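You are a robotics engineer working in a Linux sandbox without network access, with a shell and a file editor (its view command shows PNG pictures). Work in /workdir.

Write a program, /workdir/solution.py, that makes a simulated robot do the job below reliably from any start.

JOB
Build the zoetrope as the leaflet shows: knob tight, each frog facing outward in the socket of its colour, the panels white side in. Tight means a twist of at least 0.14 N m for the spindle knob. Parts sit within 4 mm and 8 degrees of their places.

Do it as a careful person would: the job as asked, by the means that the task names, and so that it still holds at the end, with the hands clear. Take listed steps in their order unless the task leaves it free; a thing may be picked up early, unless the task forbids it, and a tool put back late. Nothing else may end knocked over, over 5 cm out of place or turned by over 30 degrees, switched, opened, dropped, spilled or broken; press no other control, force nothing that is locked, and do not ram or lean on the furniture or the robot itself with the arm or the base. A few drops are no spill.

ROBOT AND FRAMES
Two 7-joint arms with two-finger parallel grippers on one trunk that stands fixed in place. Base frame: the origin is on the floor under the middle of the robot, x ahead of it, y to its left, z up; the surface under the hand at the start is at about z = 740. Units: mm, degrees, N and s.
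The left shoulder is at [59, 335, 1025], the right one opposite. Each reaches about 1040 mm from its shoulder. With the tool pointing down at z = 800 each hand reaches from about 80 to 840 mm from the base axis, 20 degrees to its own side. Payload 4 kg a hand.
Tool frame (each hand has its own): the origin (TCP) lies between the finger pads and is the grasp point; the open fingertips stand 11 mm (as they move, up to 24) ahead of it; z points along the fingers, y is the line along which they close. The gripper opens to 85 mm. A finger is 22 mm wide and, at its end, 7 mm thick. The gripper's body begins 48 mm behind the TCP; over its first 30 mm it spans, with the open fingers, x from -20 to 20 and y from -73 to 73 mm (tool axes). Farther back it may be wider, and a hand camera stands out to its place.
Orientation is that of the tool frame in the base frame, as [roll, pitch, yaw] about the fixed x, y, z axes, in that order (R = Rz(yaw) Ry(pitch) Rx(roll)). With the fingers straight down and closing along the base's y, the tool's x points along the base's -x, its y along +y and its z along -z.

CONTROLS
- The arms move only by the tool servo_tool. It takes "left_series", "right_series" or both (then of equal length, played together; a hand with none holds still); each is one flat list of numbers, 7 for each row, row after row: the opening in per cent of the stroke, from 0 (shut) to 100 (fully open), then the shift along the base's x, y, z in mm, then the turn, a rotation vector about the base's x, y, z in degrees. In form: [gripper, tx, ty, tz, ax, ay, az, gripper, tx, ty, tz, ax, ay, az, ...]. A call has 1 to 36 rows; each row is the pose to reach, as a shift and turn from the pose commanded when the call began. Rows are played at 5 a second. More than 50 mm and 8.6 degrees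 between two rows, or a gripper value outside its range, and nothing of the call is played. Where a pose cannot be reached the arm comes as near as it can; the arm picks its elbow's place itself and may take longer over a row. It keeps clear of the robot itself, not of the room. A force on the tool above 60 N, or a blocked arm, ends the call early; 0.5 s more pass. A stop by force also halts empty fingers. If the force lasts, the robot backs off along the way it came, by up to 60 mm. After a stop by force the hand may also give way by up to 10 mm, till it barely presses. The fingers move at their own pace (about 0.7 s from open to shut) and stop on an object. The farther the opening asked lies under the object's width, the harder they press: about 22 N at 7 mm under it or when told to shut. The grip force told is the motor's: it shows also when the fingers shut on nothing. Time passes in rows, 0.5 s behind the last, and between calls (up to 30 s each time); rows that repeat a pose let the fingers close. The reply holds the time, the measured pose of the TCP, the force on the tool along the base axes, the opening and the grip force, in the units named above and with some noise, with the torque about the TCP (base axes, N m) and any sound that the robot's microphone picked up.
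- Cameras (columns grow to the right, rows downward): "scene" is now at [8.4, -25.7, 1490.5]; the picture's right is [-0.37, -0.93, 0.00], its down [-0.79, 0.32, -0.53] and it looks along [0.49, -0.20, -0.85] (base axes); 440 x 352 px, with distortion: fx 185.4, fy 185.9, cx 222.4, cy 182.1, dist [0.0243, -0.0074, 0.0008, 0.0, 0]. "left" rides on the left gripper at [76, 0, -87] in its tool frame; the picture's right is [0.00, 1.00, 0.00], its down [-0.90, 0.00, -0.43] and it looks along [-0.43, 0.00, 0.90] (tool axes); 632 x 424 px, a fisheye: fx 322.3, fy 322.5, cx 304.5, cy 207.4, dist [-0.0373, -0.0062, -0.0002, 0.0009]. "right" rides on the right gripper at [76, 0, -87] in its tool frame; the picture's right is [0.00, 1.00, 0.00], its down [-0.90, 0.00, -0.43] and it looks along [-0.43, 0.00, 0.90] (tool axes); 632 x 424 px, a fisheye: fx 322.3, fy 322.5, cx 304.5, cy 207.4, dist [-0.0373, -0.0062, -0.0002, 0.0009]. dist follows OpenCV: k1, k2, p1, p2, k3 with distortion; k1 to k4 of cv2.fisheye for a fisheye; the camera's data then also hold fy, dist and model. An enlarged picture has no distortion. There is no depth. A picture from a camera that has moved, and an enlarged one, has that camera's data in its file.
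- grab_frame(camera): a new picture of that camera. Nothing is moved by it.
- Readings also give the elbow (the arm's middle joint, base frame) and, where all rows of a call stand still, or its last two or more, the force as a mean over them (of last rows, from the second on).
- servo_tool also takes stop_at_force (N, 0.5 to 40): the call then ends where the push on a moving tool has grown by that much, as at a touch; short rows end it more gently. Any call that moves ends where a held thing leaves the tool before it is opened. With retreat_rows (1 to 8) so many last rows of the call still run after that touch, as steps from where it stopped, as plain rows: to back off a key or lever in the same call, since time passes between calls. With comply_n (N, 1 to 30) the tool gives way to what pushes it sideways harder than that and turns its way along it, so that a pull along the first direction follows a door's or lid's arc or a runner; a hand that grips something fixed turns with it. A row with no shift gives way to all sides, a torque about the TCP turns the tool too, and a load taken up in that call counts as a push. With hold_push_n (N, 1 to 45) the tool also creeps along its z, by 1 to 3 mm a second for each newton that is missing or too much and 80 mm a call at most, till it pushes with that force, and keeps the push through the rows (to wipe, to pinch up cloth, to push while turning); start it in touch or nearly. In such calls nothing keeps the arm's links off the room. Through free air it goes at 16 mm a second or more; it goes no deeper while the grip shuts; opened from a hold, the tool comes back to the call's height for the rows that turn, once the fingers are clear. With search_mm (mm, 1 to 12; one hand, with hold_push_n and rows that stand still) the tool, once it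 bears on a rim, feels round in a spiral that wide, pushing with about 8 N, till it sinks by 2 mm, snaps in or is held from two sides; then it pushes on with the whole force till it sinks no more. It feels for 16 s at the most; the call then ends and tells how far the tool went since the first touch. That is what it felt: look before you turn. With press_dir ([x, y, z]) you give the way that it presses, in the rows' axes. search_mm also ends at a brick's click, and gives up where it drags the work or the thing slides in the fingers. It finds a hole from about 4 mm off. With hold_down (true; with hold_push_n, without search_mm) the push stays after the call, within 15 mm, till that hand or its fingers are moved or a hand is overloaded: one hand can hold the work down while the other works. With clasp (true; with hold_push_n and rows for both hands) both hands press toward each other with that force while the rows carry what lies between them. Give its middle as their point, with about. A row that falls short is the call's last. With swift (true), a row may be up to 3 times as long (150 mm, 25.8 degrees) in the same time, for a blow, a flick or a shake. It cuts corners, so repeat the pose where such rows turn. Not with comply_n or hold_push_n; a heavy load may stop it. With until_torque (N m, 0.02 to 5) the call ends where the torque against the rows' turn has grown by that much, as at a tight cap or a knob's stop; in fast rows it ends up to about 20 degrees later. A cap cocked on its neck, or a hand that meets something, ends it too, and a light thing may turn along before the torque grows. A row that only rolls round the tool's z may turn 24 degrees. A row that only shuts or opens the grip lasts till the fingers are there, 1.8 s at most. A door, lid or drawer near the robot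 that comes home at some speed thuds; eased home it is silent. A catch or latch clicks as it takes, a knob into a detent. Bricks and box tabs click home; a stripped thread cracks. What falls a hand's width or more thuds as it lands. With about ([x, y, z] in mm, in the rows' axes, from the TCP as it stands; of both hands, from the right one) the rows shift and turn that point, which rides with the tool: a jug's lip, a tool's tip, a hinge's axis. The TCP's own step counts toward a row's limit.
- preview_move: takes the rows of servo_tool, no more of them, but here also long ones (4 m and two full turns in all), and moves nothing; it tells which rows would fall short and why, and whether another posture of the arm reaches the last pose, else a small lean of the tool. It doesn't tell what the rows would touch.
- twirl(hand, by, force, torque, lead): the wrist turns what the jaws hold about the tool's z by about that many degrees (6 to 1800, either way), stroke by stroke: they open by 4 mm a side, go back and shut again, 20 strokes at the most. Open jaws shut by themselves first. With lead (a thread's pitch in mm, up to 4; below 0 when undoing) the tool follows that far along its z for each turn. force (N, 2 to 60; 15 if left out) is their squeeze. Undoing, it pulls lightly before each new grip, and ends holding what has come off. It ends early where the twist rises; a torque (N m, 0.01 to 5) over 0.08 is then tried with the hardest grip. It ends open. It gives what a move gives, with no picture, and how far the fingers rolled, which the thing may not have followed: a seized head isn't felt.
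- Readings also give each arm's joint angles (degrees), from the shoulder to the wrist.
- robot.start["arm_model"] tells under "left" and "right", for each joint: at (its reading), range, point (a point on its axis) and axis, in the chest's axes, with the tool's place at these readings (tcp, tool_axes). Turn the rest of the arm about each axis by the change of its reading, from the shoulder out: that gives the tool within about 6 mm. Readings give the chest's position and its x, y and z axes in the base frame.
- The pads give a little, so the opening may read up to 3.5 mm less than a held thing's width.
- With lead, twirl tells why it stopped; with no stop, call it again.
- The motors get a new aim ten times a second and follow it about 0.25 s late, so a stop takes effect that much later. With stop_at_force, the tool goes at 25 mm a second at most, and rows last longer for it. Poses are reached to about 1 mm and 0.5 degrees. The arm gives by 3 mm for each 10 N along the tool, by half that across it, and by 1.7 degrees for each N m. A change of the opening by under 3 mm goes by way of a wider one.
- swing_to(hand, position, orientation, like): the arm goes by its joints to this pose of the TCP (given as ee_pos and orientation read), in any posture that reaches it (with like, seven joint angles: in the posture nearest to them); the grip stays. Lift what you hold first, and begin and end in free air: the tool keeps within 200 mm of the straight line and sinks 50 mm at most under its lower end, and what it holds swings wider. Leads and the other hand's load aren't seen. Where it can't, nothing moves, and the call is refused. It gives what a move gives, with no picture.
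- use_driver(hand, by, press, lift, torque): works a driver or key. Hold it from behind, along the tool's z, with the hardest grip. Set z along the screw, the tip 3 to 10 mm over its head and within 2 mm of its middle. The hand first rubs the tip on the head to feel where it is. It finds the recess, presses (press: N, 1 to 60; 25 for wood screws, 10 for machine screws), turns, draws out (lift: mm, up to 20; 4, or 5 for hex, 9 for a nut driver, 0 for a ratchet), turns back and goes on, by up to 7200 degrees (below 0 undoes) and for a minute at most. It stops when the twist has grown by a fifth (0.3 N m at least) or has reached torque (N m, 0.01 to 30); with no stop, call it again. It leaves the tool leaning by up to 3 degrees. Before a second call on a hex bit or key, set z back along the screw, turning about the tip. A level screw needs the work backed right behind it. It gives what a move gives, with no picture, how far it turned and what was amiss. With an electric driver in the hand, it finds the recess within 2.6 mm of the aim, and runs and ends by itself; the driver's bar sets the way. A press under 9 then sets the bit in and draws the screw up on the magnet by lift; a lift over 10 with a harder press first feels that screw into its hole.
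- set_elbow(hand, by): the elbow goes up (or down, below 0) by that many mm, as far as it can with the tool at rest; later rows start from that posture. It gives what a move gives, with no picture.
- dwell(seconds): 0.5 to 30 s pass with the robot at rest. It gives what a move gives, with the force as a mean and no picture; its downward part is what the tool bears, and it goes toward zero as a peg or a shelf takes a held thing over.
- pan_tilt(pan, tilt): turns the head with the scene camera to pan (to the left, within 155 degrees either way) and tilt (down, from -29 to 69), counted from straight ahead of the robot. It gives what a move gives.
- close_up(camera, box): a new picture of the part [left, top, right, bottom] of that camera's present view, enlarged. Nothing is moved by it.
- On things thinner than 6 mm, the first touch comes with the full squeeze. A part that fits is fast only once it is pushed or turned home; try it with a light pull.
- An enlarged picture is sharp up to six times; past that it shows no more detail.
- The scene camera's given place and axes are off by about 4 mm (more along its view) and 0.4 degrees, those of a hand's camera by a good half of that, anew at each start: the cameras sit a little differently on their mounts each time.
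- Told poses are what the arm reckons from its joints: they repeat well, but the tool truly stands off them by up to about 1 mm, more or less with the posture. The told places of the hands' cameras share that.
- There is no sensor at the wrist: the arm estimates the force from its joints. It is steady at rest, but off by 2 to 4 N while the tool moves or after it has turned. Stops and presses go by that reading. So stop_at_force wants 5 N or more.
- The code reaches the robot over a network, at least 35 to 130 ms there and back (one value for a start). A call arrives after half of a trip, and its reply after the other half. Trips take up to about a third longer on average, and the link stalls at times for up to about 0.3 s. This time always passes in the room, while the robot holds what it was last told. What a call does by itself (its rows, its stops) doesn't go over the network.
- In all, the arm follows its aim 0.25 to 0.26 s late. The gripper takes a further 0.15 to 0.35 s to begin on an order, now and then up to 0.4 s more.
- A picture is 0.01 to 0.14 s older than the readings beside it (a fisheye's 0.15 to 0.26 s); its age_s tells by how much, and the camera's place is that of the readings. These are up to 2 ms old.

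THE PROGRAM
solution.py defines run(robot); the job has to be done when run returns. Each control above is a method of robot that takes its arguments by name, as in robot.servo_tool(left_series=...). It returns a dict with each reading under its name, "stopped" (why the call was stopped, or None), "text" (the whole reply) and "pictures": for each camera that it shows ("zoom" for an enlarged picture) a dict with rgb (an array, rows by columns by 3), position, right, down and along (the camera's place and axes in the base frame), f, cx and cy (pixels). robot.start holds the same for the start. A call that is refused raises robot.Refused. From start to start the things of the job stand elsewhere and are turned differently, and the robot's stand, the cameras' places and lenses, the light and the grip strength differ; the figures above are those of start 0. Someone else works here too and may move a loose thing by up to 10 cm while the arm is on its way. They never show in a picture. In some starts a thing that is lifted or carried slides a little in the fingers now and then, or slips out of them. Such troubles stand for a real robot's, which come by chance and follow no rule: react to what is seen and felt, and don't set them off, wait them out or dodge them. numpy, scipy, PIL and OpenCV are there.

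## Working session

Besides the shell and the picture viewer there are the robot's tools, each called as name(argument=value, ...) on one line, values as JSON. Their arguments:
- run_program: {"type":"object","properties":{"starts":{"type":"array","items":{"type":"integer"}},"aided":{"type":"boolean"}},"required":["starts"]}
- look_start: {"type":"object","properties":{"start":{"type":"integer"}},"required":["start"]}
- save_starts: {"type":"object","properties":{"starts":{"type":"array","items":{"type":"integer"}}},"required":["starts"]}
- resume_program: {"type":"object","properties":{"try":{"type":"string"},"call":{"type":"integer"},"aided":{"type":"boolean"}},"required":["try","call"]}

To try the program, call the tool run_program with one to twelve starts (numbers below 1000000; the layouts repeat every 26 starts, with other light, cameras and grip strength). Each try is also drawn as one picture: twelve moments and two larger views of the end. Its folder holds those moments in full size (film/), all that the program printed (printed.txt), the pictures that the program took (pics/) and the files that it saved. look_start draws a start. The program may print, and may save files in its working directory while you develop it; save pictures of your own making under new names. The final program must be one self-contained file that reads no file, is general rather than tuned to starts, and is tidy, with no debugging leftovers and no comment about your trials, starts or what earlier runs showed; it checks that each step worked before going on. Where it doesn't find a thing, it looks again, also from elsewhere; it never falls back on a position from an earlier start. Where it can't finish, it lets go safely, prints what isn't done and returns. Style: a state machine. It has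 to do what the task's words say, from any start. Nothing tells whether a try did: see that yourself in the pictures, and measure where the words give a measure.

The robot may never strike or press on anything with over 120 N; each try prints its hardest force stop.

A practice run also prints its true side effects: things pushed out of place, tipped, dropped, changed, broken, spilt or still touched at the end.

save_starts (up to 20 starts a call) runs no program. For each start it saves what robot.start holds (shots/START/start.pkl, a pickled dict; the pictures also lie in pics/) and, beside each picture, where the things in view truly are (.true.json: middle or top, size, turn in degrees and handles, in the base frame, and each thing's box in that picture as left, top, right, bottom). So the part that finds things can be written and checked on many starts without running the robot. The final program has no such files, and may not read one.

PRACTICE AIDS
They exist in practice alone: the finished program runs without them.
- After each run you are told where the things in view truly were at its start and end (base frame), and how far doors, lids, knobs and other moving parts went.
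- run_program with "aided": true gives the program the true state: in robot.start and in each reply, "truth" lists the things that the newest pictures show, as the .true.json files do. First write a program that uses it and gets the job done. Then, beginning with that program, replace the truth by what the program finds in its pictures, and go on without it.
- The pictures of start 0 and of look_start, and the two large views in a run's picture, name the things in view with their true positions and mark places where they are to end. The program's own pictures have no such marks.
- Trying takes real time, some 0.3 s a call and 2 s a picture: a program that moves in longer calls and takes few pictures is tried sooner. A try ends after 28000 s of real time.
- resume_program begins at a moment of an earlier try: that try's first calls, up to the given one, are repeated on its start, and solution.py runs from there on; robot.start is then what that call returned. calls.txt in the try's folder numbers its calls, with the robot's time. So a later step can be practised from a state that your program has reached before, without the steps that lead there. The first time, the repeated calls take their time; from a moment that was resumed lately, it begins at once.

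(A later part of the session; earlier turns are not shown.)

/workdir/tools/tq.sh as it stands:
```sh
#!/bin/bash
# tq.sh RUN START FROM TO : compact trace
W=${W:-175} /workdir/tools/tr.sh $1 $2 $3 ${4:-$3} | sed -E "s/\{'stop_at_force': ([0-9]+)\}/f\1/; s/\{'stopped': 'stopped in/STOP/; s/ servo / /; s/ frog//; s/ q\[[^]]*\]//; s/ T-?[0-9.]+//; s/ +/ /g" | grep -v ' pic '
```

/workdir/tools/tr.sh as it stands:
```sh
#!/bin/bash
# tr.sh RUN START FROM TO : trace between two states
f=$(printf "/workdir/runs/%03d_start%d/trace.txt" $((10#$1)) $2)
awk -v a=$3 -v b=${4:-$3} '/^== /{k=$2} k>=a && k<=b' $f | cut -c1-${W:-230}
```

run_program(starts=[78,79,80,81,82,83,84,85,86,87,88,89], aided=true)

```text
start 78: the program ran to its end; ended at 1317 s after 688 calls; force stops 0; side effects: none; picture: runs/024_start78/film.png
truly, at the start (base frame, mm): zoetrope foot middle [458.0, -252.0, 781.0], turned 45.0 degrees; zoetrope platter middle [600.0, -624.0, 771.0], turned -88.0 degrees; hopping frog middle [621.0, -84.0, 761.0], turned -121.0 degrees; drum panel middle [372.0, 160.0, 801.0], turned -90.0 degrees; hopping frog middle [725.0, 40.0, 767.0], turned 9.0 degrees; drum panel middle [410.0, 160.0, 801.0], turned -90.0 degrees; hopping frog middle [586.0, 240.0, 773.0], turned 55.0 degrees; drum panel middle [448.0, 160.0, 801.0], turned -90.0 degrees; hopping frog middle [607.0, 8.0, 788.0], turned -109.0 degrees; drum panel middle [486.0, 160.0, 801.0], turned -90.0 degrees; hopping frog middle [387.0, -92.0, 779.0], turned 103.0 degrees; drum panel middle [524.0, 160.0, 801.0], turned -90.0 degrees; hopping frog middle [468.0, 254.0, 776.0], turned -22.0 degrees; drum panel middle [562.0, 160.0, 801.0], turned -90.0 degrees; hopping frog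 middle [674.0, 119.0, 770.0], turned -30.0 degrees; drum panel middle [600.0, 160.0, 801.0], turned -90.0 degrees
truly, at the end (base frame, mm): zoetrope foot middle [458.0, -252.0, 781.0], turned 45.0 degrees; zoetrope platter middle [458.0, -252.0, 792.0], turned -165.0 degrees; hopping frog middle [441.0, -189.0, 799.0], turned -164.0 degrees; drum panel middle [550.0, -305.0, 828.0], turned 60.0 degrees; hopping frog middle [401.0, -219.0, 805.0], turned -120.0 degrees; drum panel middle [356.0, -280.0, 828.0], turned -75.0 degrees; hopping frog middle [394.0, -270.0, 811.0], turned -75.0 degrees; drum panel middle [366.0, -199.0, 828.0], turned -120.0 degrees; hopping frog middle [425.0, -310.0, 815.0], turned -30.0 degrees; drum panel middle [431.0, -150.0, 828.0], turned -165.0 degrees; hopping frog middle [475.0, -316.0, 817.0], turned 14.0 degrees; drum panel middle [560.0, -225.0, 828.0], turned 105.0 degrees; hopping frog middle [515.0, -285.0, 814.0], turned 60.0 degrees; drum panel middle [511.0, -160.0, 828.0], turned 150.0 degrees; hopping frog middle [521.0, -235.0, 808.0], turned 105.0 degrees; drum panel middle [405.0, -344.0, 828.0], turned -30.0 degrees
18 fitted loca:teal

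start 79: the program ran to its end; ended at 1364 s after 708 calls; force stops 0; side effects: none; picture: runs/024_start79/film.png
truly, at the start (base frame, mm): zoetrope foot middle [573.0, -94.0, 781.0], turned 103.0 degrees; zoetrope platter middle [581.0, -414.0, 771.0], turned -92.0 degrees; hopping frog middle [649.0, 67.0, 761.0], turned -148.0 degrees; drum panel middle [422.0, 310.0, 801.0], turned -90.0 degrees; hopping frog middle [415.0, -53.0, 767.0], turned -16.0 degrees; drum panel middle [460.0, 310.0, 801.0], turned -90.0 degrees; hopping frog middle [717.0, 166.0, 773.0], turned -94.0 degrees; drum panel middle [498.0, 310.0, 801.0], turned -90.0 degrees; hopping frog middle [413.0, 181.0, 788.0], turned 71.0 degrees; drum panel middle [536.0, 310.0, 801.0], turned -90.0 degrees; hopping frog middle [552.0, 62.0, 754.0], turned -105.0 degrees; drum panel middle [574.0, 310.0, 801.0], turned -90.0 degrees; hopping frog middle [722.0, 348.0, 776.0], turned 94.0 degrees; drum panel middle [612.0, 310.0, 801.0], turned -90.0 degrees; hopping frog middle [494.0, 194.0, 781.0], turned -90.0 degrees; drum panel middle [650.0, 310.0, 801.0], turned -90.0 degrees
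truly, at the end (base frame, mm): zoetrope foot middle [573.0, -94.0, 781.0], turned 103.0 degrees; zoetrope platter middle [573.0, -94.0, 792.0], turned 160.0 degrees; hopping frog middle [596.0, -32.0, 799.0], turned 160.0 degrees; drum panel middle [474.0, -57.0, 828.0], turned -110.0 degrees; hopping frog middle [546.0, -33.0, 805.0], turned -155.0 degrees; drum panel middle [536.0, -193.0, 828.0], turned -20.0 degrees; hopping frog middle [511.0, -70.0, 811.0], turned -110.0 degrees; drum panel middle [477.0, -138.0, 828.0], turned -66.0 degrees; hopping frog middle [513.0, -121.0, 815.0], turned -65.0 degrees; drum panel middle [618.0, -190.0, 828.0], turned 25.0 degrees; hopping frog middle [550.0, -156.0, 817.0], turned -20.0 degrees; drum panel middle [610.0, 6.0, 828.0], turned 160.0 degrees; hopping frog middle [601.0, -153.0, 814.0], turned 25.0 degrees; drum panel middle [673.0, -131.0, 828.0], turned 70.0 degrees; hopping frog middle [634.0, -117.0, 808.0], turned 70.0 degrees; drum panel middle [670.0, -49.0, 828.0], turned 115.0 degrees
18 fitted

start 80: the program ran to its end; ended at 1535 s after 866 calls; force stops 0; side effects: none; picture: runs/024_start80/film.png
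truly, at the start (base frame, mm): zoetrope foot middle [436.0, -139.0, 781.0], turned -178.0 degrees; zoetrope platter middle [462.0, -534.0, 771.0], turned -1.0 degrees; hopping frog middle [531.0, 8.0, 761.0], turned 48.0 degrees; drum panel middle [272.0, 260.0, 801.0], turned -90.0 degrees; hopping frog middle [227.0, 127.0, 767.0], turned 59.0 degrees; drum panel middle [310.0, 260.0, 801.0], turned -90.0 degrees; hopping frog middle [634.0, 198.0, 773.0], turned -116.0 degrees; drum panel middle [348.0, 260.0, 801.0], turned -90.0 degrees; hopping frog middle [412.0, 46.0, 788.0], turned -138.0 degrees; drum panel middle [386.0, 260.0, 801.0], turned -90.0 degrees; hopping frog middle [380.0, 354.0, 779.0], turned 1.0 degrees; drum panel middle [424.0, 260.0, 801.0], turned -90.0 degrees; hopping frog middle [390.0, 176.0, 787.0], turned -86.0 degrees; drum panel middle [462.0, 260.0, 801.0], turned -90.0 degrees; hopping frog middle [546.0, 90.0, 781.0], turned -147.0 degrees; drum panel middle [500.0, 260.0, 801.0], turned -90.0 degrees
truly, at the end (base frame, mm): zoetrope foot middle [435.0, -140.0, 781.0], turned -179.0 degrees; zoetrope platter middle [435.0, -140.0, 792.0], turned 57.0 degrees; hopping frog middle [490.0, -176.0, 799.0], turned 57.0 degrees; drum panel middle [494.0, -51.0, 828.0], turned 147.0 degrees; hopping frog middle [501.0, -126.0, 805.0], turned 102.0 degrees; drum panel middle [539.0, -118.0, 828.0], turned 102.0 degrees; hopping frog middle [472.0, -84.0, 811.0], turned 147.0 degrees; drum panel middle [524.0, -198.0, 828.0], turned 56.0 degrees; hopping frog middle [422.0, -75.0, 815.0], turned -169.0 degrees; drum panel middle [457.0, -245.0, 828.0], turned 12.0 degrees; hopping frog middle [380.0, -104.0, 817.0], turned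 -123.0 degrees; drum panel middle [377.0, -228.0, 828.0], turned -33.0 degrees; hopping frog middle [371.0, -153.0, 814.0], turned -79.0 degrees; drum panel middle [332.0, -161.0, 828.0], turned -78.0 degrees; hopping frog middle [400.0, -194.0, 808.0], turned -34.0 degrees; drum panel middle [347.0, -81.0, 828.0], turned -123.0 degrees
18 fitted loca:knob loca:knob loca:knob pick:pink loca:pink loca:teal

start 81: the program ran to its end; ended at 1395 s after 710 calls; force stops 0; side effects: none; picture: runs/024_start81/film.png
truly, at the start (base frame, mm): zoetrope foot middle [578.0, -166.0, 781.0], turned 17.0 degrees; zoetrope platter middle [629.0, -550.0, 771.0], turned -99.0 degrees; hopping frog middle [540.0, -5.0, 761.0], turned -4.0 degrees; drum panel middle [422.0, 260.0, 801.0], turned -90.0 degrees; hopping frog middle [736.0, 327.0, 767.0], turned 162.0 degrees; drum panel middle [460.0, 260.0, 801.0], turned -90.0 degrees; hopping frog middle [496.0, 334.0, 773.0], turned 120.0 degrees; drum panel middle [498.0, 260.0, 801.0], turned -90.0 degrees; hopping frog middle [622.0, 132.0, 788.0], turned 80.0 degrees; drum panel middle [536.0, 260.0, 801.0], turned -90.0 degrees; hopping frog middle [727.0, 220.0, 779.0], turned 122.0 degrees; drum panel middle [574.0, 260.0, 801.0], turned -90.0 degrees; hopping frog middle [369.0, 213.0, 776.0], turned -121.0 degrees; drum panel middle [612.0, 260.0, 801.0], turned -90.0 degrees; hopping frog middle [495.0, 67.0, 781.0], turned -153.0 degrees; drum panel middle [650.0, 260.0, 801.0], turned -90.0 degrees
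truly, at the end (base frame, mm): zoetrope foot middle [577.0, -166.0, 781.0], turned 17.0 degrees; zoetrope platter middle [578.0, -166.0, 792.0], turned -48.0 degrees; hopping frog middle [529.0, -210.0, 799.0], turned -48.0 degrees; drum panel middle [584.0, -60.0, 828.0], turned 177.0 degrees; hopping frog middle [574.0, -233.0, 805.0], turned -5.0 degrees; drum panel middle [572.0, -272.0, 828.0], turned -3.0 degrees; hopping frog middle [622.0, -216.0, 811.0], turned 43.0 degrees; drum panel middle [507.0, -87.0, 828.0], turned -138.0 degrees; hopping frog middle [644.0, -170.0, 815.0], turned 87.0 degrees; drum panel middle [499.0, -237.0, 828.0], turned -48.0 degrees; hopping frog middle [627.0, -122.0, 817.0], turned 131.0 degrees; drum panel middle [472.0, -161.0, 828.0], turned -93.0 degrees; hopping frog middle [581.0, -101.0, 814.0], turned 177.0 degrees; drum panel middle [657.0, -95.0, 828.0], turned 132.0 degrees; hopping frog middle [534.0, -118.0, 808.0], turned -138.0 degrees; drum panel middle [682.0, -171.0, 828.0], turned 87.0 degrees
18 fitted loca:blue

start 82: the program ran to its end; ended at 1318 s after 683 calls; force stops 0; side effects: none; picture: runs/024_start82/film.png
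truly, at the start (base frame, mm): zoetrope foot middle [576.0, -28.0, 781.0], turned 98.0 degrees; zoetrope platter middle [592.0, -386.0, 771.0], turned 87.0 degrees; hopping frog middle [783.0, 363.0, 761.0], turned 27.0 degrees; drum panel middle [422.0, 360.0, 801.0], turned -90.0 degrees; hopping frog middle [571.0, 458.0, 767.0], turned -65.0 degrees; drum panel middle [460.0, 360.0, 801.0], turned -90.0 degrees; hopping frog middle [427.0, 5.0, 773.0], turned -10.0 degrees; drum panel middle [498.0, 360.0, 801.0], turned -90.0 degrees; hopping frog middle [561.0, 275.0, 788.0], turned 177.0 degrees; drum panel middle [536.0, 360.0, 801.0], turned -90.0 degrees; hopping frog middle [426.0, -133.0, 779.0], turned 131.0 degrees; drum panel middle [574.0, 360.0, 801.0], turned -90.0 degrees; hopping frog middle [385.0, 333.0, 776.0], turned 79.0 degrees; drum panel middle [612.0, 360.0, 801.0], turned -90.0 degrees; hopping frog middle [369.0, 124.0, 770.0], turned -161.0 degrees; drum panel middle [650.0, 360.0, 801.0], turned -90.0 degrees
truly, at the end (base frame, mm): zoetrope foot middle [576.0, -28.0, 781.0], turned 98.0 degrees; zoetrope platter middle [576.0, -28.0, 792.0], turned -3.0 degrees; hopping frog middle [573.0, -94.0, 799.0], turned -2.0 degrees; drum panel middle [571.0, -135.0, 828.0], turned -3.0 degrees; hopping frog middle [621.0, -77.0, 805.0], turned 42.0 degrees; drum panel middle [497.0, -99.0, 828.0], turned -48.0 degrees; hopping frog middle [642.0, -31.0, 811.0], turned 87.0 degrees; drum panel middle [470.0, -23.0, 828.0], turned -92.0 degrees; hopping frog middle [624.0, 17.0, 815.0], turned 133.0 degrees; drum panel middle [647.0, -106.0, 828.0], turned 42.0 degrees; hopping frog middle [578.0, 38.0, 817.0], turned 177.0 degrees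; drum panel middle [682.0, -32.0, 828.0], turned 88.0 degrees; hopping frog middle [532.0, 20.0, 814.0], turned -138.0 degrees; drum panel middle [504.0, 50.0, 828.0], turned -137.0 degrees; hopping frog middle [511.0, -25.0, 808.0], turned -93.0 degrees; drum panel middle [580.0, 78.0, 828.0], turned 177.0 degrees
18 fitted

start 83: the program ran to its end; ended at 1573 s after 796 calls; force stops 0; side effects: none; picture: runs/024_start83/film.png
truly, at the start (base frame, mm): zoetrope foot middle [505.0, -233.0, 781.0], turned -85.0 degrees; zoetrope platter middle [554.0, -658.0, 771.0], turned -20.0 degrees; hopping frog middle [548.0, -121.0, 757.0], turned -64.0 degrees; drum panel middle [322.0, 160.0, 801.0], turned -90.0 degrees; hopping frog middle [395.0, 238.0, 767.0], turned 40.0 degrees; drum panel middle [360.0, 160.0, 801.0], turned -90.0 degrees; hopping frog middle [646.0, 19.0, 773.0], turned -76.0 degrees; drum panel middle [398.0, 160.0, 801.0], turned -90.0 degrees; hopping frog middle [276.0, -179.0, 777.0], turned -72.0 degrees; drum panel middle [436.0, 160.0, 801.0], turned -90.0 degrees; hopping frog middle [285.0, 64.0, 779.0], turned -85.0 degrees; drum panel middle [474.0, 160.0, 801.0], turned -90.0 degrees; hopping frog middle [306.0, 251.0, 776.0], turned 111.0 degrees; drum panel middle [512.0, 160.0, 801.0], turned -90.0 degrees; hopping frog middle [356.0, -344.0, 770.0], turned 120.0 degrees; drum panel middle [550.0, 160.0, 801.0], turned -90.0 degrees
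truly, at the end (base frame, mm): zoetrope foot middle [428.0, -258.0, 781.0], turned -84.0 degrees; zoetrope platter middle [428.0, -258.0, 792.0], turned -18.0 degrees; hopping frog middle [407.0, -321.0, 799.0], turned -18.0 degrees; drum panel middle [461.0, -158.0, 828.0], turned 162.0 degrees; hopping frog middle [458.0, -318.0, 805.0], turned 26.0 degrees; drum panel middle [523.0, -211.0, 828.0], turned 117.0 degrees; hopping frog middle [491.0, -279.0, 811.0], turned 71.0 degrees; drum panel middle [529.0, -291.0, 828.0], turned 72.0 degrees; hopping frog middle [487.0, -229.0, 815.0], turned 117.0 degrees; drum panel middle [395.0, -359.0, 828.0], turned -18.0 degrees; hopping frog middle [448.0, -196.0, 817.0], turned 162.0 degrees; drum panel middle [476.0, -353.0, 828.0], turned 27.0 degrees; hopping frog middle [398.0, -200.0, 814.0], turned -153.0 degrees; drum panel middle [333.0, -306.0, 828.0], turned -63.0 degrees; hopping frog middle [366.0, -238.0, 808.0], turned -108.0 degrees; drum panel middle [327.0, -225.0, 828.0], turned -108.0 degrees
18 fitted inse:platter

start 84: the program ran to its end; ended at 1775 s after 913 calls; force stops 0; side effects: none; picture: runs/024_start84/film.png
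truly, at the start (base frame, mm): zoetrope foot middle [514.0, -35.0, 781.0], turned 150.0 degrees; zoetrope platter middle [592.0, -419.0, 771.0], turned 161.0 degrees; hopping frog middle [430.0, 177.0, 772.0], turned -47.0 degrees; drum panel middle [372.0, 360.0, 801.0], turned -90.0 degrees; hopping frog middle [650.0, 184.0, 778.0], turned -65.0 degrees; drum panel middle [410.0, 360.0, 801.0], turned -90.0 degrees; hopping frog middle [446.0, 125.0, 773.0], turned 88.0 degrees; drum panel middle [448.0, 360.0, 801.0], turned -90.0 degrees; hopping frog middle [325.0, 440.0, 777.0], turned 114.0 degrees; drum panel middle [486.0, 360.0, 801.0], turned -90.0 degrees; hopping frog middle [731.0, 312.0, 779.0], turned 40.0 degrees; drum panel middle [524.0, 360.0, 801.0], turned -90.0 degrees; hopping frog middle [506.0, 253.0, 787.0], turned -158.0 degrees; drum panel middle [562.0, 360.0, 801.0], turned -90.0 degrees; hopping frog middle [336.0, 30.0, 770.0], turned 37.0 degrees; drum panel middle [600.0, 360.0, 801.0], turned -90.0 degrees
truly, at the end (base frame, mm): zoetrope foot middle [513.0, -35.0, 781.0], turned 150.0 degrees; zoetrope platter middle [513.0, -35.0, 792.0], turned 161.0 degrees; hopping frog middle [534.0, 27.0, 799.0], turned 161.0 degrees; drum panel middle [614.0, -69.0, 828.0], turned 71.0 degrees; hopping frog middle [484.0, 24.0, 805.0], turned -154.0 degrees; drum panel middle [560.0, -130.0, 828.0], turned 26.0 degrees; hopping frog middle [450.0, -14.0, 811.0], turned -109.0 degrees; drum panel middle [418.0, -82.0, 828.0], turned -64.0 degrees; hopping frog middle [454.0, -65.0, 815.0], turned -63.0 degrees; drum panel middle [608.0, 12.0, 828.0], turned 116.0 degrees; hopping frog middle [492.0, -98.0, 817.0], turned -19.0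 degrees; drum panel middle [479.0, -135.0, 828.0], turned -19.0 degrees; hopping frog middle [542.0, -94.0, 814.0], turned 26.0 degrees; drum panel middle [413.0, -1.0, 828.0], turned -109.0 degrees; hopping frog middle [575.0, -56.0, 808.0], turned 71.0 degrees; drum panel middle [467.0, 60.0, 828.0], turned -154.0 degrees
18 fitted carr:pink offe:blue offe:blue carr:p6 loca:p6

start 85: the program ran to its end; ended at 1524 s after 844 calls; force stops 0; side effects: none; picture: runs/024_start85/film.png
truly, at the start (base frame, mm): zoetrope foot middle [462.0, -122.0, 781.0], turned -93.0 degrees; zoetrope platter middle [371.0, -534.0, 771.0], turned 24.0 degrees; hopping frog middle [633.0, 129.0, 761.0], turned -109.0 degrees; drum panel middle [271.0, 248.0, 801.0], turned -88.0 degrees; hopping frog middle [450.0, 47.0, 778.0], turned 12.0 degrees; drum panel middle [309.0, 250.0, 801.0], turned -88.0 degrees; hopping frog middle [507.0, 21.0, 773.0], turned -120.0 degrees; drum panel middle [347.0, 251.0, 801.0], turned -88.0 degrees; hopping frog middle [240.0, 95.0, 777.0], turned 70.0 degrees; drum panel middle [385.0, 252.0, 801.0], turned -88.0 degrees; hopping frog middle [623.0, 302.0, 779.0], turned 171.0 degrees; drum panel middle [423.0, 254.0, 801.0], turned -88.0 degrees; hopping frog middle [296.0, -56.0, 776.0], turned 104.0 degrees; drum panel middle [461.0, 255.0, 801.0], turned -88.0 degrees; hopping frog middle [239.0, -86.0, 770.0], turned -142.0 degrees; drum panel middle [499.0, 257.0, 801.0], turned -88.0 degrees
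truly, at the end (base frame, mm): zoetrope foot middle [463.0, -122.0, 781.0], turned -93.0 degrees; zoetrope platter middle [463.0, -122.0, 792.0], turned 52.0 degrees; hopping frog middle [514.0, -162.0, 799.0], turned 52.0 degrees; drum panel middle [528.0, -38.0, 828.0], turned 142.0 degrees; hopping frog middle [529.0, -114.0, 805.0], turned 97.0 degrees; drum panel middle [568.0, -109.0, 828.0], turned 97.0 degrees; hopping frog middle [504.0, -69.0, 811.0], turned 142.0 degrees; drum panel middle [546.0, -187.0, 828.0], turned 52.0 degrees; hopping frog middle [455.0, -56.0, 815.0], turned -173.0 degrees; drum panel middle [475.0, -227.0, 828.0], turned 7.0 degrees; hopping frog middle [411.0, -81.0, 817.0], turned -128.0 degrees; drum panel middle [450.0, -16.0, 828.0], turned -173.0 degrees; hopping frog middle [398.0, -130.0, 814.0], turned -83.0 degrees; drum panel middle [379.0, -56.0, 828.0], turned -128.0 degrees; hopping frog middle [422.0, -173.0, 808.0], turned -38.0 degrees; drum panel middle [357.0, -134.0, 828.0], turned -83.0 degrees
18 fitted inse:orange inse:orange inse:orange

start 86: the program ran to its end; ended at 1280 s after 661 calls; force stops 0; side effects: none; picture: runs/024_start86/film.png
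truly, at the start (base frame, mm): zoetrope foot middle [406.0, -210.0, 781.0], turned -66.0 degrees; zoetrope platter middle [495.0, -567.0, 771.0], turned -104.0 degrees; hopping frog middle [552.0, 284.0, 761.0], turned 87.0 degrees; drum panel middle [352.0, 188.0, 801.0], turned -93.0 degrees; hopping frog middle [640.0, -94.0, 767.0], turned -5.0 degrees; drum panel middle [389.0, 187.0, 801.0], turned -93.0 degrees; hopping frog middle [629.0, -193.0, 773.0], turned 58.0 degrees; drum panel middle [427.0, 185.0, 801.0], turned -93.0 degrees; hopping frog middle [310.0, 65.0, 777.0], turned -27.0 degrees; drum panel middle [465.0, 183.0, 801.0], turned -93.0 degrees; hopping frog middle [687.0, 148.0, 779.0], turned 126.0 degrees; drum panel middle [503.0, 181.0, 801.0], turned -93.0 degrees; hopping frog middle [365.0, 35.0, 787.0], turned -50.0 degrees; drum panel middle [541.0, 179.0, 801.0], turned -93.0 degrees; hopping frog middle [478.0, 89.0, 781.0], turned 6.0 degrees; drum panel middle [579.0, 177.0, 801.0], turned -93.0 degrees
truly, at the end (base frame, mm): zoetrope foot middle [406.0, -210.0, 781.0], turned -66.0 degrees; zoetrope platter middle [406.0, -210.0, 792.0], turned -93.0 degrees; hopping frog middle [340.0, -207.0, 799.0], turned -93.0 degrees; drum panel middle [511.0, -214.0, 828.0], turned 87.0 degrees; hopping frog middle [356.0, -255.0, 805.0], turned -47.0 degrees; drum panel middle [477.0, -288.0, 828.0], turned 42.0 degrees; hopping frog middle [403.0, -276.0, 811.0], turned -4.0 degrees; drum panel middle [327.0, -281.0, 828.0], turned -47.0 degrees; hopping frog middle [450.0, -258.0, 815.0], turned 42.0 degrees; drum panel middle [300.0, -205.0, 828.0], turned -93.0 degrees; hopping frog middle [472.0, -213.0, 817.0], turned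 87.0 degrees; drum panel middle [401.0, -315.0, 828.0], turned -3.0 degrees; hopping frog middle [454.0, -165.0, 814.0], turned 132.0 degrees; drum panel middle [484.0, -138.0, 828.0], turned 132.0 degrees; hopping frog middle [408.0, -145.0, 808.0], turned 177.0 degrees; drum panel middle [334.0, -132.0, 828.0], turned -138.0 degrees
18 fitted

start 87: the program ran to its end; ended at 1220 s after 637 calls; force stops 0; side effects: none; picture: runs/024_start87/film.png
truly, at the start (base frame, mm): zoetrope foot middle [477.0, -93.0, 781.0], turned -38.0 degrees; zoetrope platter middle [484.0, -496.0, 771.0], turned 145.0 degrees; hopping frog middle [709.0, 345.0, 761.0], turned -111.0 degrees; drum panel middle [361.0, 299.0, 801.0], turned -90.0 degrees; hopping frog middle [588.0, 177.0, 778.0], turned 122.0 degrees; drum panel middle [399.0, 299.0, 801.0], turned -90.0 degrees; hopping frog middle [652.0, 30.0, 773.0], turned 101.0 degrees; drum panel middle [437.0, 299.0, 801.0], turned -90.0 degrees; hopping frog middle [330.0, 394.0, 777.0], turned 172.0 degrees; drum panel middle [475.0, 299.0, 801.0], turned -90.0 degrees; hopping frog middle [553.0, 82.0, 790.0], turned 93.0 degrees; drum panel middle [513.0, 299.0, 801.0], turned -90.0 degrees; hopping frog middle [637.0, -23.0, 776.0], turned -85.0 degrees; drum panel middle [551.0, 298.0, 801.0], turned -90.0 degrees; hopping frog middle [533.0, 150.0, 781.0], turned 69.0 degrees; drum panel middle [589.0, 298.0, 801.0], turned -90.0 degrees
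truly, at the end (base frame, mm): zoetrope foot middle [478.0, -93.0, 781.0], turned -38.0 degrees; zoetrope platter middle [477.0, -93.0, 792.0], turned 145.0 degrees; hopping frog middle [516.0, -39.0, 799.0], turned 145.0 degrees; drum panel middle [565.0, -155.0, 828.0], turned 55.0 degrees; hopping frog middle [466.0, -27.0, 805.0], turned -170.0 degrees; drum panel middle [495.0, -198.0, 828.0], turned 10.0 degrees; hopping frog middle [423.0, -55.0, 811.0], turned -126.0 degrees; drum panel middle [582.0, -75.0, 828.0], turned 100.0 degrees; hopping frog middle [412.0, -104.0, 815.0], turned -80.0 degrees; drum panel middle [416.0, -180.0, 828.0], turned -35.0 degrees; hopping frog middle [439.0, -147.0, 817.0], turned -35.0 degrees; drum panel middle [373.0, -111.0, 828.0], turned -80.0 degrees; hopping frog middle [488.0, -158.0, 814.0], turned 10.0 degrees; drum panel middle [391.0, -32.0, 828.0], turned -125.0 degrees; hopping frog middle [530.0, -131.0, 808.0], turned 55.0 degrees; drum panel middle [459.0, 11.0, 828.0], turned -170.0 degrees
18 fitted

start 88: the program ran to its end; ended at 1424 s after 770 calls; force stops 0; side effects: none; picture: runs/024_start88/film.png
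truly, at the start (base frame, mm): zoetrope foot middle [441.0, -246.0, 781.0], turned 88.0 degrees; zoetrope platter middle [483.0, -642.0, 771.0], turned 63.0 degrees; hopping frog middle [562.0, -76.0, 761.0], turned -113.0 degrees; drum panel middle [322.0, 160.0, 801.0], turned -90.0 degrees; hopping frog middle [340.0, 248.0, 767.0], turned -58.0 degrees; drum panel middle [360.0, 160.0, 801.0], turned -90.0 degrees; hopping frog middle [504.0, 237.0, 773.0], turned -77.0 degrees; drum panel middle [398.0, 160.0, 801.0], turned -90.0 degrees; hopping frog middle [436.0, -109.0, 777.0], turned -139.0 degrees; drum panel middle [436.0, 160.0, 801.0], turned -90.0 degrees; hopping frog middle [309.0, -202.0, 779.0], turned -179.0 degrees; drum panel middle [474.0, 160.0, 801.0], turned -90.0 degrees; hopping frog middle [329.0, -25.0, 787.0], turned 151.0 degrees; drum panel middle [512.0, 160.0, 801.0], turned -90.0 degrees; hopping frog middle [358.0, 47.0, 781.0], turned 7.0 degrees; drum panel middle [550.0, 160.0, 801.0], turned -90.0 degrees
truly, at the end (base frame, mm): zoetrope foot middle [440.0, -246.0, 781.0], turned 88.0 degrees; zoetrope platter middle [440.0, -246.0, 792.0], turned 64.0 degrees; hopping frog middle [499.0, -275.0, 799.0], turned 63.0 degrees; drum panel middle [345.0, -199.0, 828.0], turned -116.0 degrees; hopping frog middle [504.0, -225.0, 805.0], turned 109.0 degrees; drum panel middle [406.0, -146.0, 828.0], turned -161.0 degrees; hopping frog middle [470.0, -186.0, 811.0], turned 154.0 degrees; drum panel middle [487.0, -151.0, 828.0], turned 154.0 degrees; hopping frog middle [419.0, -183.0, 815.0], turned -162.0 degrees; drum panel middle [541.0, -212.0, 828.0], turned 109.0 degrees; hopping frog middle [381.0, -217.0, 817.0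], turned -116.0 degrees; drum panel middle [536.0, -293.0, 828.0], turned 64.0 degrees; hopping frog middle [379.0, -267.0, 814.0], turned -71.0 degrees; drum panel middle [340.0, -280.0, 828.0], turned -71.0 degrees; hopping frog middle [412.0, -304.0, 808.0], turned -26.0 degrees; drum panel middle [394.0, -340.0, 828.0], turned -26.0 degrees
18 fitted loca:green pick:orange pick:orange

start 89: the program ran to its end; ended at 1338 s after 691 calls; force stops 0; side effects: none; picture: runs/024_start89/film.png
truly, at the start (base frame, mm): zoetrope foot middle [500.0, -222.0, 781.0], turned -176.0 degrees; zoetrope platter middle [516.0, -572.0, 771.0], turned -160.0 degrees; hopping frog middle [649.0, -113.0, 761.0], turned 91.0 degrees; drum panel middle [372.0, 210.0, 801.0], turned -90.0 degrees; hopping frog middle [603.0, 86.0, 778.0], turned 127.0 degrees; drum panel middle [410.0, 210.0, 801.0], turned -90.0 degrees; hopping frog middle [323.0, 41.0, 773.0], turned -53.0 degrees; drum panel middle [448.0, 210.0, 801.0], turned -90.0 degrees; hopping frog middle [539.0, -31.0, 777.0], turned -35.0 degrees; drum panel middle [486.0, 210.0, 801.0], turned -90.0 degrees; hopping frog middle [684.0, 241.0, 779.0], turned -118.0 degrees; drum panel middle [524.0, 210.0, 801.0], turned -90.0 degrees; hopping frog middle [358.0, -28.0, 776.0], turned 16.0 degrees; drum panel middle [562.0, 210.0, 801.0], turned -90.0 degrees; hopping frog middle [369.0, -241.0, 770.0], turned 69.0 degrees; drum panel middle [600.0, 210.0, 801.0], turned -90.0 degrees
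truly, at the end (base frame, mm): zoetrope foot middle [500.0, -222.0, 781.0], turned -177.0 degrees; zoetrope platter middle [501.0, -222.0, 792.0], turned -10.0 degrees; hopping frog middle [489.0, -287.0, 799.0], turned -10.0 degrees; drum panel middle [605.0, -241.0, 828.0], turned 80.0 degrees; hopping frog middle [539.0, -277.0, 805.0], turned 36.0 degrees; drum panel middle [482.0, -326.0, 828.0], turned -10.0 degrees; hopping frog middle [566.0, -234.0, 811.0], turned 79.0 degrees; drum panel middle [562.0, -309.0, 828.0], turned 35.0 degrees; hopping frog middle [555.0, -184.0, 815.0], turned 125.0 degrees; drum panel middle [414.0, -282.0, 828.0], turned -55.0 degrees; hopping frog middle [513.0, -157.0, 817.0], turned 170.0 degrees; drum panel middle [588.0, -161.0, 828.0], turned 125.0 degrees; hopping frog middle [464.0, -168.0, 814.0], turned -145.0 degrees; drum panel middle [397.0, -203.0, 828.0], turned -100.0 degrees; hopping frog middle [437.0, -210.0, 808.0], turned -100.0 degrees; drum panel middle [441.0, -135.0, 828.0], turned -145.0 degrees
18 fitted
```

```bash
cd /workdir; for s in 78 79 80 81 82 83 84 85 86 87 88 89; do echo "-- $s $(grep -c '^==' runs/024_start$s/trace.txt) $(grep twist runs/024_start$s/trace.txt | grep -v '#' | tr '\n' ' ')"; grep -B100 '^!!' runs/024_start$s/trace.txt | grep '^==\|^!!' | grep -B1 '^!!' | grep -v '^--' | cut -c1-110 | grep -v 'FINISH\|is built'; done; cat runs/024_start83/printed.txt | tail -5
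```

```text
-- 78 142     twist 0.27 grip 34.1 
== 69 LOCATE teal frog left t805.7 w1242 [395.9 -81.7 773.0] y-14.9 t103.5 m0.74 
!! locate: the teal frog is not where it was
== 137 INSPECT  right t1269.3 w1997  
!! inspect: the panel 7 is not seen in its seat
-- 79 148     twist 0.30 grip 26.4 
-- 80 167     twist 0.37 grip 43.3 
== 12 LOCATE knob right t187.4 w355 [428.2 -262.1 740.0] y0.0 t0.0 m0.53 
!! locate: the knob is not where it was
== 15 LOCATE knob right t202.9 w377 [430.3 -274.2 760.9] y-175.6 t96.6 m0.42 
!! locate: the knob is not where it was
== 18 LOCATE knob right t212.1 w396 [429.3 -260.8 739.6] y0.0 t0.0 m0.39 
!! locate: the knob is not where it was
== 44 PICK pink frog right t675.3 w938 [281.8 -34.6 740.0] y-156.5 t0.0 m0.85 c1.4 st7 spin0.0
!! pick: the fingers shut to 18 mm, which is not the pink frog
== 47 LOCATE pink frog right t696.4 w974 [279.3 -35.5 740.0] y-156.7 t0.1 m0.85 
!! locate: the pink frog is not where it was
== 94 LOCATE teal frog left t1054.2 w1691 [361.6 330.5 780.0] y-58.9 t108.3 m0.90 
!! locate: the teal frog is not where it was
== 162 INSPECT  right t1507.1 w2443  
!! inspect: the panel 2 is not seen in its seat
-- 81 150     twist 0.29 grip 26.5 
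== 73 LOCATE blue frog left t853.0 w1343 [387.4 206.7 773.1] y86.7 t93.5 m0.82 
!! locate: the blue frog is not where it was
== 143 INSPECT  right t1360.6 w2198  
!! inspect: the panel 1 is not seen in its seat
!! inspect: the panel 8 is not seen in its seat
-- 82 144     twist 0.28 grip 35.5 
-- 83 162     twist 0.29 grip 32.1 
== 12 INSERT platter right t157.5 w340 [429.0 -258.6 836.7] y-109.6 t0.2 m0.89 c0.0 stNone spin0.0
!! insert: the platter ended 38 mm above its seat
== 157 INSPECT  right t1553.0 w2467  
!! inspect: the panel 5 is not seen in its seat
-- 84 173     twist 0.27 grip 40.6 
== 35 CARRY pink frog left t549.6 w667 [675.5 325.8 740.0] y7.8 t0.1 m0.92 
!! carry: the left arm stopped in row 15 (left hand): the held thing left the tool; the commanded pose is now 
== 79 OFFER blue frog right t889.4 w1357 [484.4 238.7 767.2] y29.2 t92.5 m0.94 
!! offer: the right arm stopped in row 7 (right hand): the held thing left the tool; the commanded pose is now
== 86 OFFER blue frog left t931.7 w1429 [495.3 230.5 758.9] y86.6 t81.6 m0.93 
!! offer: the left arm stopped in row 13 (left hand): the held thing left the tool; the commanded pose is now 
== 118 CARRY panel 6 left t1157.1 w1800 [562.4 359.3 751.2] y-0.2 t0.3 m0.89 
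!! carry: the left arm stopped in row 7 (left hand): the held thing left the tool; the commanded pose is now t
== 122 LOCATE panel 6 right t1298.6 w2099 [560.4 359.5 866.1] y0.3 t179.6 m0.66 
!! locate: the panel 6 is not where it was
== 168 INSPECT  left t1755.9 w2734  
!! inspect: the panel 8 is not seen in its seat
-- 85 156     twist 0.24 grip 25.2 
== 41 INSERT orange frog right t634.9 w817 [526.7 -116.3 804.1] y4.4 t2.8 m0.99 c0.0 st1 spin0.0
!! insert: the orange frog ended 7 mm above its seat
== 44 INSERT orange frog right t699.3 w979 [527.6 -115.7 804.8] y5.5 t2.0 m0.99 c0.0 st1 spin0.0
!! insert: the orange frog ended 7 mm above its seat
== 47 INSERT orange frog right t760.4 w1129 [526.8 -114.9 804.9] y5.8 t2.4 m0.99 c0.0 st1 spin0.0
!! insert: the orange frog ended 7 mm above its seat
== 151 INSPECT  right t1496.6 w2347  
!! inspect: the panel 2 is not seen in its seat
-- 86 137     twist 0.28 grip 43.2 
== 132 INSPECT  right t1247.8 w1944  
!! inspect: the panel 1 is not seen in its seat
-- 87 137     twist 0.31 grip 41.2 
== 132 INSPECT  right t1196.6 w1790  
!! inspect: the panel 8 is not seen in its seat
-- 88 165     twist 0.21 grip 25.3 
== 8 LOCATE green frog right t118.4 w290 [413.5 -104.6 781.5] y107.4 t118.9 m0.85 
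!! locate: the green frog is not where it was
== 52 PICK orange frog right t653.5 w909 [339.3 248.9 740.0] y-147.3 t0.0 m0.95 c10.0 st1 spin0.0
!! pick: the fingers met something on the way to the orange frog
== 57 PICK orange frog right t678.6 w961 [340.9 247.8 740.0] y-147.9 t0.0 m0.94 c10.4 st1 spin0.0
!! pick: the fingers met something on the way to the orange frog
== 160 INSPECT  right t1395.0 w2203  
!! inspect: the panel 4 is not seen in its seat
-- 89 144     twist 0.27 grip 32.3 
== 139 INSPECT  right t1308.8 w1990  
!! inspect: the panel 3 is not seen in its seat
18 fitted inse:platter
```

```bash
cd /workdir && tools/tq.sh 24 83 1 22 | cut -c1-170
```

```text
== 1 SURVEY right t21.4 w21 
 #23 t36.4 r [421.7,-214.4,934.3] [179.9,0.1,-44.8] F[-1.5,-3.5,-2.4] w85.1 
 #25 t37.9 r [481.1,-155.4,935.1] [179.9,0.0,-44.8] F[-2.2,-3.6,-2.0] w85.1 
 foot [505.7 -233.5 740.5] y0.0 t0.0
 #27 t52.2 r [269.7,-550.7,1110.2] [-179.8,-0.1,-45.2] F[-1.6,-2.1,-2.7] w85.1 
 #29 t56.0 l [398.9,137.7,993.4] [-180.0,0.3,44.9] F[1.6,-0.1,4.8] w85.1 
 #31 t57.5 l [458.6,78.5,993.1] [-179.8,-0.2,44.9] F[1.2,-0.1,5.0] w85.1 
== 2 CHOOSE right t57.5 w198 
== 3 LOCATE red left t57.5 w200 [543.7 -125.1 767.3] y25.6 t161.2 m0.88 
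 #34 t79.1 l [468.3,-106.3,879.6] [-179.9,-0.1,14.8] F[1.1,-0.6,6.0] w85.1 
 #36 t80.6 l [489.8,-188.1,879.8] [-179.9,0.0,14.8] F[2.3,-0.2,5.4] w85.1 
== 4 PLAN red left t80.6 w241 [541.2 -123.6 776.8] y26.4 t158.7 m0.91 
== 5 PICK red left t80.6 w242 [541.2 -123.6 776.8] y26.4 t158.7 m0.91 c33.1 stNone spin0.0
 #39 t87.9 l [548.4,-118.9,848.3] [178.8,8.9,26.2] F[2.7,-0.4,6.1] w85.1 
 #40 t90.1 l [548.4,-118.8,848.4] [178.8,8.8,26.1] F[2.0,-0.9,6.3] w22.3 
 refit m0.94 d[0.5 0. 0.1] r[0.1 0.1 0. ] tip [0.5 0.1 0.1]
 #42 t92.0 l [546.8,-119.5,832.6] [179.2,8.5,26.2] F[1.0,-0.9,6.0] w22.3 
 #43 t94.2 l [543.3,-122.9,802.9] [179.5,8.8,25.8] F[1.4,0.1,0.6] w22.3 f8 
 #44 t95.4 l [542.8,-122.5,798.7] [179.5,8.8,25.9] F[-0.2,-0.2,-1.7] w22.3 f8 
 #45 t97.1 l [542.6,-122.7,798.9] [179.2,8.4,25.8] F[-1.1,0.7,-1.0] w7.9 
 #46 t98.7 l [542.7,-122.8,818.7] [179.2,8.4,25.8] F[0.6,-0.2,-0.4] w7.9 f20 
== 6 SET_ASIDE red left t98.7 w255 [541.6 -123.5 776.7] y26.3 t158.6 m0.91 
 #48 t103.1 l [526.1,17.4,849.4] [179.4,8.5,25.8] F[0.3,-0.1,1.4] w7.9 
 #49 t104.3 l [526.4,17.2,840.6] [179.4,8.6,25.8] F[0.4,-0.2,0.5] w7.9 
 #50 t109.6 l [526.7,16.7,809.6] [179.1,8.2,26.3] F[-0.1,0.1,-0.9] w7.9 f6 STOP row 24 (left hand)
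 #51 t111.4 l [526.7,16.7,809.6] [179.1,8.2,26.3] F[-0.2,0.7,-0.9] w16.7 
 #52 t113.4 l [532.3,20.4,859.3] [179.0,8.2,26.3] F[-0.5,-0.7,-1.3] w16.7 
== 7 CHOOSE red left t113.4 w270 [525.8 15.9 787.4] y26.8 t158.4 m0.91 
== 8 LOCATE platter right t113.4 w270 [548.1 -659.1 751.0] y-109.5 t0.0 m0.00 
 #53 t118.0 l [269.9,550.5,1110.0] [-179.9,0.3,44.7] F[-0.9,0.2,0.5] w16.7 
 #55 t121.5 r [422.3,-208.5,935.2] [179.9,0.0,-45.3] F[-2.8,-4.9,-1.5] w85.1 
 #57 t123.0 r [482.0,-150.9,936.0] [179.8,0.0,-45.3] F[-0.7,-3.8,-1.7] w85.1 
 foot [428.9 -258.6 741.3] y-0.0 t0.0
 #60 t126.6 r [524.7,-575.7,943.6] [-179.9,0.0,-45.1] F[-0.7,-2.3,-3.1] w85.1 
 #62 t128.1 r [464.8,-634.1,944.3] [-179.9,-0.1,-45.1] F[0.2,-2.0,-1.7] w85.1 
 refit m0.89 d[-0.4 0.4 -1.6] r[-0.4 -0. -0. ] tip [-0.3 0.2 -1.6]
 refit m0.89 d[-0.4 0.2 -1.6] r[ 0.1 -0.1 -0. ] tip [-0.3 0.2 -1.6]
== 9 PLAN platter right t128.1 w311 [553.9 -659.2 751.9] y-109.4 t0.4 m0.89 
== 10 PICK platter right t128.1 w311 [553.9 -659.2 751.9] y-109.4 t0.4 m0.89 c0.5 stNone spin0.0
 #65 t137.1 r [554.1,-658.4,837.4] [179.7,0.1,2.9] F[-1.5,-2.4,-2.0] w85.1 
 #66 t139.1 r [554.0,-658.4,837.4] [179.7,0.1,2.9] F[-1.9,-3.5,-2.7] w58.3 
 refit m0.91 d[-0.4 -0.1 0.9] r[0.2 0.2 0. ] tip [-0.3 -0.2 0.9]
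 #68 t140.6 r [552.6,-659.6,822.0] [179.7,-0.3,2.9] F[-1.3,-4.5,-2.5] w58.3 
 #69 t142.8 r [553.6,-658.3,791.7] [179.7,-0.2,3.5] F[-0.5,2.3,2.1] w58.3 f8 
 #70 t144.0 r [553.9,-658.8,786.7] [179.7,-0.2,3.0] F[0.4,-0.1,-2.2] w58.3 f8 
 #71 t146.1 r [553.9,-658.5,786.6] [-179.9,-0.3,3.1] F[0.7,-0.8,-1.6] w32.0 
 #72 t147.7 r [553.8,-658.7,807.0] [179.8,-0.2,3.0] F[-0.9,0.2,-3.6] w32.0 f20 
== 11 CARRY platter right t147.7 w323 [553.6 -659.0 751.0] y-109.4 t0.3 m0.89 
 #75 t152.4 r [429.5,-259.3,885.9] [-179.7,0.2,2.9] F[-1.6,-0.2,-2.4] w32.0 
 refit m0.91 d[0.2 0.7 0.6] r[-0.3 0.1 -0.1] tip [0.3 0.8 0.6]
 #77 t155.0 r [429.1,-257.6,873.0] [-179.8,-0.3,2.9] F[0.7,1.1,-2.7] w32.0 
 refit m0.90 d[-0.1 0.3 0.1] r[ 0. -0.1 0.1] tip [-0.1 0.3 0.1]
 #79 t157.5 r [429.3,-257.6,865.5] [-179.8,-0.2,2.9] F[-2.1,-0.6,-4.4] w32.0 
== 12 INSERT platter right t157.5 w340 [429.0 -258.6 836.7] y-109.6 t0.2 m0.89 c0.0 stNone spin0.0
 #80 t158.5 r [428.4,-257.6,863.2] [-179.8,-0.2,2.9] F[2.8,0.3,-0.7] w32.0 f7 
 #81 t159.5 r [429.7,-257.9,860.9] [-179.7,0.2,2.9] F[-0.2,1.4,-3.5] w32.0 f7 
 #82 t163.6 r [428.8,-258.1,831.8] [179.9,-0.1,3.1] F[-1.8,0.3,-3.6] w32.0 f7 STOP row 18 (right 
 #83 t164.9 r [428.8,-258.1,831.9] [180.0,-0.1,3.1] F[-1.0,0.6,-3.7] w32.0 f7 STOP row 4 (right h
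 refit m0.89 d[-0.1 -0.3 -0.1] r[-0.1 -2.8 -0.1] tip [-1.1 -0.3 -0.2]
 #85 t170.3 r [429.3,-258.4,864.5] [-179.5,-0.2,3.0] F[0.0,-1.1,-2.9] w32.0 f20 
 #86 t171.1 r [428.8,-257.6,862.6] [-179.7,-2.7,3.0] F[-0.1,0.8,-3.7] w32.0 f7 
 #87 t172.2 r [430.4,-258.0,860.5] [-179.5,-3.1,3.0] F[3.0,1.5,-2.7] w32.0 f7 
 #88 t174.0 r [429.3,-258.4,856.0] [-179.5,-3.0,3.0] F[-1.6,0.0,-2.7] w32.0 f7 STOP row 7 (right 
 #89 t175.4 r [429.5,-258.4,856.0] [-179.5,-3.0,3.0] F[-2.5,-1.0,-2.8] w32.0 f7 STOP row 4 (right 
 refit m0.88 d[ 0.2 -0.2 0. ] r[ 0. -0.3 -0. ] tip [ 0.1 -0.2 0. ]
 #91 t178.4 r [429.6,-257.8,864.4] [-179.5,-3.0,3.0] F[0.2,0.4,-2.9] w32.0 f20 
 #92 t179.4 r [427.2,-259.0,862.8] [-179.6,-3.4,3.1] F[0.5,1.7,-4.7] w32.0 f7 
 #93 t180.4 r [426.9,-258.0,860.7] [-179.6,-3.4,3.1] F[-1.7,-1.0,0.9] w32.0 f7 
 #94 t184.7 r [427.6,-258.1,831.7] [179.9,-3.0,3.3] F[1.0,0.0,-3.2] w32.0 f7 STOP row 18 (right ha
 #95 t186.1 r [427.6,-258.2,831.7] [-180.0,-3.0,3.4] F[1.3,0.9,-4.1] w32.0 f7 STOP row 4 (right h
 refit m0.91 d[ 0.1 0. -0.2] r[-0.2 -2.6 -0.1] tip [-0.8 0.1 -0.2]
 #97 t191.3 r [427.9,-258.6,864.4] [-179.5,-3.2,2.8] F[-1.6,-0.7,-3.9] w32.0 f20 
 #98 t192.3 r [426.6,-256.6,862.8] [-179.6,-5.7,3.6] F[-0.1,-0.8,-3.1] w32.0 f7 
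 #99 t193.3 r [427.6,-256.9,859.8] [-179.6,-5.7,3.5] F[-0.6,-0.6,-3.1] w32.0 f7 
 #100 t196.0 r [427.2,-258.0,847.5] [-179.6,-5.7,3.5] F[-0.7,2.0,-2.6] w32.0 f7 STOP row 10 (rig
 #101 t197.2 r [427.6,-257.6,847.9] [-179.6,-5.6,3.5] F[1.2,-3.9,-2.9] w32.0 f7 STOP row 4 (right
 refit m0.89 d[-0.1 -0.1 -0.1] r[ 0. 0. -0.1] tip [-0.1 -0.1 -0.1]
 #103 t200.9 r [427.4,-257.8,863.8] [-179.6,-5.7,3.5] F[-1.5,1.6,-1.7] w32.0 f20 
 #104 t201.7 r [428.2,-259.1,862.5] [-179.1,-5.8,3.4] F[1.0,-1.7,-2.9] w32.0 f7 
 #105 t202.7 r [427.5,-259.0,860.3] [-179.6,-5.7,3.5] F[0.5,1.8,-1.9] w32.0 f7 
 #106 t205.5 r [426.9,-258.8,847.2] [-179.6,-5.7,3.5] F[-0.4,-1.2,-1.0] w32.0 f7 STOP row 11 (ri
 #107 t206.9 r [426.5,-258.9,846.9] [-179.6,-5.7,3.5] F[-0.5,0.3,-5.6] w32.0 f7 STOP row 4 (right
 refit m0.90 d[0.3 0.2 0.1] r[0. 0. 0.1] tip [0.3 0.1 0.1]
 #109 t210.6 r [426.4,-259.2,864.8] [-179.6,-5.7,3.5] F[-0.8,1.2,-3.8] w32.0 f20 
!! insert: the platter ended 38 mm above its seat
== 13 RECOVER platter right t210.6 w404 [428.2 -259.3 810.9] y-108.6 t0.2 m0.89 
 #110 t212.0 r [426.8,-259.4,885.7] [-179.6,-5.7,3.5] F[-0.2,-0.8,-2.5] w32.0 
== 14 SET_ASIDE platter right t212.0 w405 [428.2 -259.3 810.9] y-108.6 t0.2 m0.89 
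 #112 t216.0 r [433.4,-518.8,826.9] [-179.5,-6.2,3.4] F[0.2,0.8,-1.9] w32.0 
 refit m0.90 d[-0. 0. -0.] r[ 0. -0.1 0. ] tip [-0. -0. -0.]
 #114 t218.4 r [433.8,-518.6,817.2] [-179.4,-6.1,3.4] F[0.1,0.8,-1.1] w32.0 
 #115 t223.9 r [433.8,-519.8,787.2] [-179.5,-5.7,3.3] F[-0.2,0.2,-3.5] w32.0 f6 STOP row 25 (righ
 #116 t225.7 r [433.8,-519.8,787.2] [-179.4,-5.7,3.9] F[-0.4,0.7,-1.6] w41.6 
 #117 t227.7 r [428.3,-520.0,836.2] [-179.4,-5.7,3.8] F[2.0,0.0,-2.5] w41.6 
== 15 CHOOSE platter right t227.7 w421 [435.4 -520.2 751.2] y-108.9 t0.2 m0.89 
== 16 LOCATE knob left t227.7 w422 [291.4 -248.4 740.0] y0.0 t0.0 m0.77 
 #118 t230.9 r [269.7,-549.6,1110.6] [179.9,0.1,-45.0] F[1.2,1.0,-2.6] w41.6 
 #119 t233.8 swing r [270.1,-549.8,1109.9] [179.9,0.1,-45.0] F[-0.4,-0.1,-0.3] w41.6 
 #121 t241.9 l [207.0,-271.7,881.5] [-179.9,-0.2,44.7] F[-0.4,0.1,-0.2] w16.7 
 #123 t243.4 l [267.1,-331.7,882.0] [179.9,0.3,44.6] F[0.4,-0.2,-0.4] w16.7 
== 17 PLAN knob left t243.4 w436 [294.2 -249.5 739.6] y-0.0 t0.0 m0.84 
== 18 PICK knob left t243.4 w436 [294.2 -249.5 739.6] y-0.0 t0.0 m0.84 c32.9 stNone spin0.0
 #126 t249.6 l [294.9,-249.6,819.7] [-180.0,-0.2,-59.9] F[-0.4,-0.7,-0.8] w16.7 
 #127 t251.6 l [294.8,-249.6,819.7] [-180.0,-0.2,-59.9] F[-0.8,-1.1,-0.8] w44.8 
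 refit m0.80 d[-0.4 -0.4 -0. ] r[-0. 0. -0.1] tip [-0.4 -0.3 -0. ]
 #129 t253.3 l [294.3,-248.8,804.2] [-180.0,-0.2,-59.9] F[0.2,0.8,-0.2] w44.8 
 #130 t255.5 l [293.9,-249.1,774.4] [-180.0,-0.2,-59.9] F[0.0,-1.8,0.0] w44.8 f8 
 #131 t256.6 l [294.6,-249.6,769.2] [-180.0,0.2,-59.9] F[-0.4,1.9,-0.3] w44.8 f8 
 #132 t258.6 l [294.5,-249.4,768.9] [-180.0,0.3,-59.9] F[-0.1,1.3,-0.1] w27.5 
 #133 t260.2 l [294.4,-249.5,789.2] [-180.0,0.3,-59.9] F[-0.3,-0.8,-2.9] w27.5 f20 
== 19 SET_ASIDE knob left t260.2 w448 [294.3 -249.0 739.6] y0.1 t0.0 m0.84 
 #135 t265.5 l [355.5,-100.0,808.5] [-180.0,0.3,-59.9] F[-0.3,1.2,-0.3] w27.5 
 refit m0.89 d[ 0. 0.2 -0.2] r[ 0. 0.7 -0. ] tip [ 0.2 0.2 -0.2]
 #137 t268.2 l [355.7,-99.2,799.0] [180.0,1.0,-59.9] F[-1.3,-0.6,-0.5] w27.5 
 #138 t273.5 l [356.0,-99.3,768.9] [179.9,1.0,-59.9] F[0.8,1.6,-0.4] w27.5 f6 STOP row 24 (left ha
 #139 t275.3 l [356.0,-99.3,768.9] [179.9,1.0,-59.9] F[0.9,1.3,-0.5] w36.7 
 #140 t277.1 l [356.3,-100.5,819.2] [179.9,1.0,-59.9] F[0.4,0.6,-1.1] w36.7 
== 20 CHOOSE knob left t277.1 w465 [355.5 -98.9 739.8] y0.1 t0.1 m0.84 
== 21 LOCATE purple right t277.1 w465 [356.7 -343.9 740.0] y30.5 t0.0 m0.98 
 #141 t282.8 l [270.0,549.8,1109.9] [179.9,0.1,44.9] F[1.7,-0.2,0.4] w36.7 
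 #143 t285.9 r [297.1,-280.9,924.4] [179.8,0.0,-75.0] F[1.5,0.9,-1.3] w41.6 
 #145 t287.4 r [378.6,-259.1,923.4] [179.9,0.1,-75.0] F[1.5,-0.5,-0.2] w41.6 
== 22 PLAN purple right t287.4 w477 [355.9 -343.6 740.0] y29.9 t0.0 m0.95 
```

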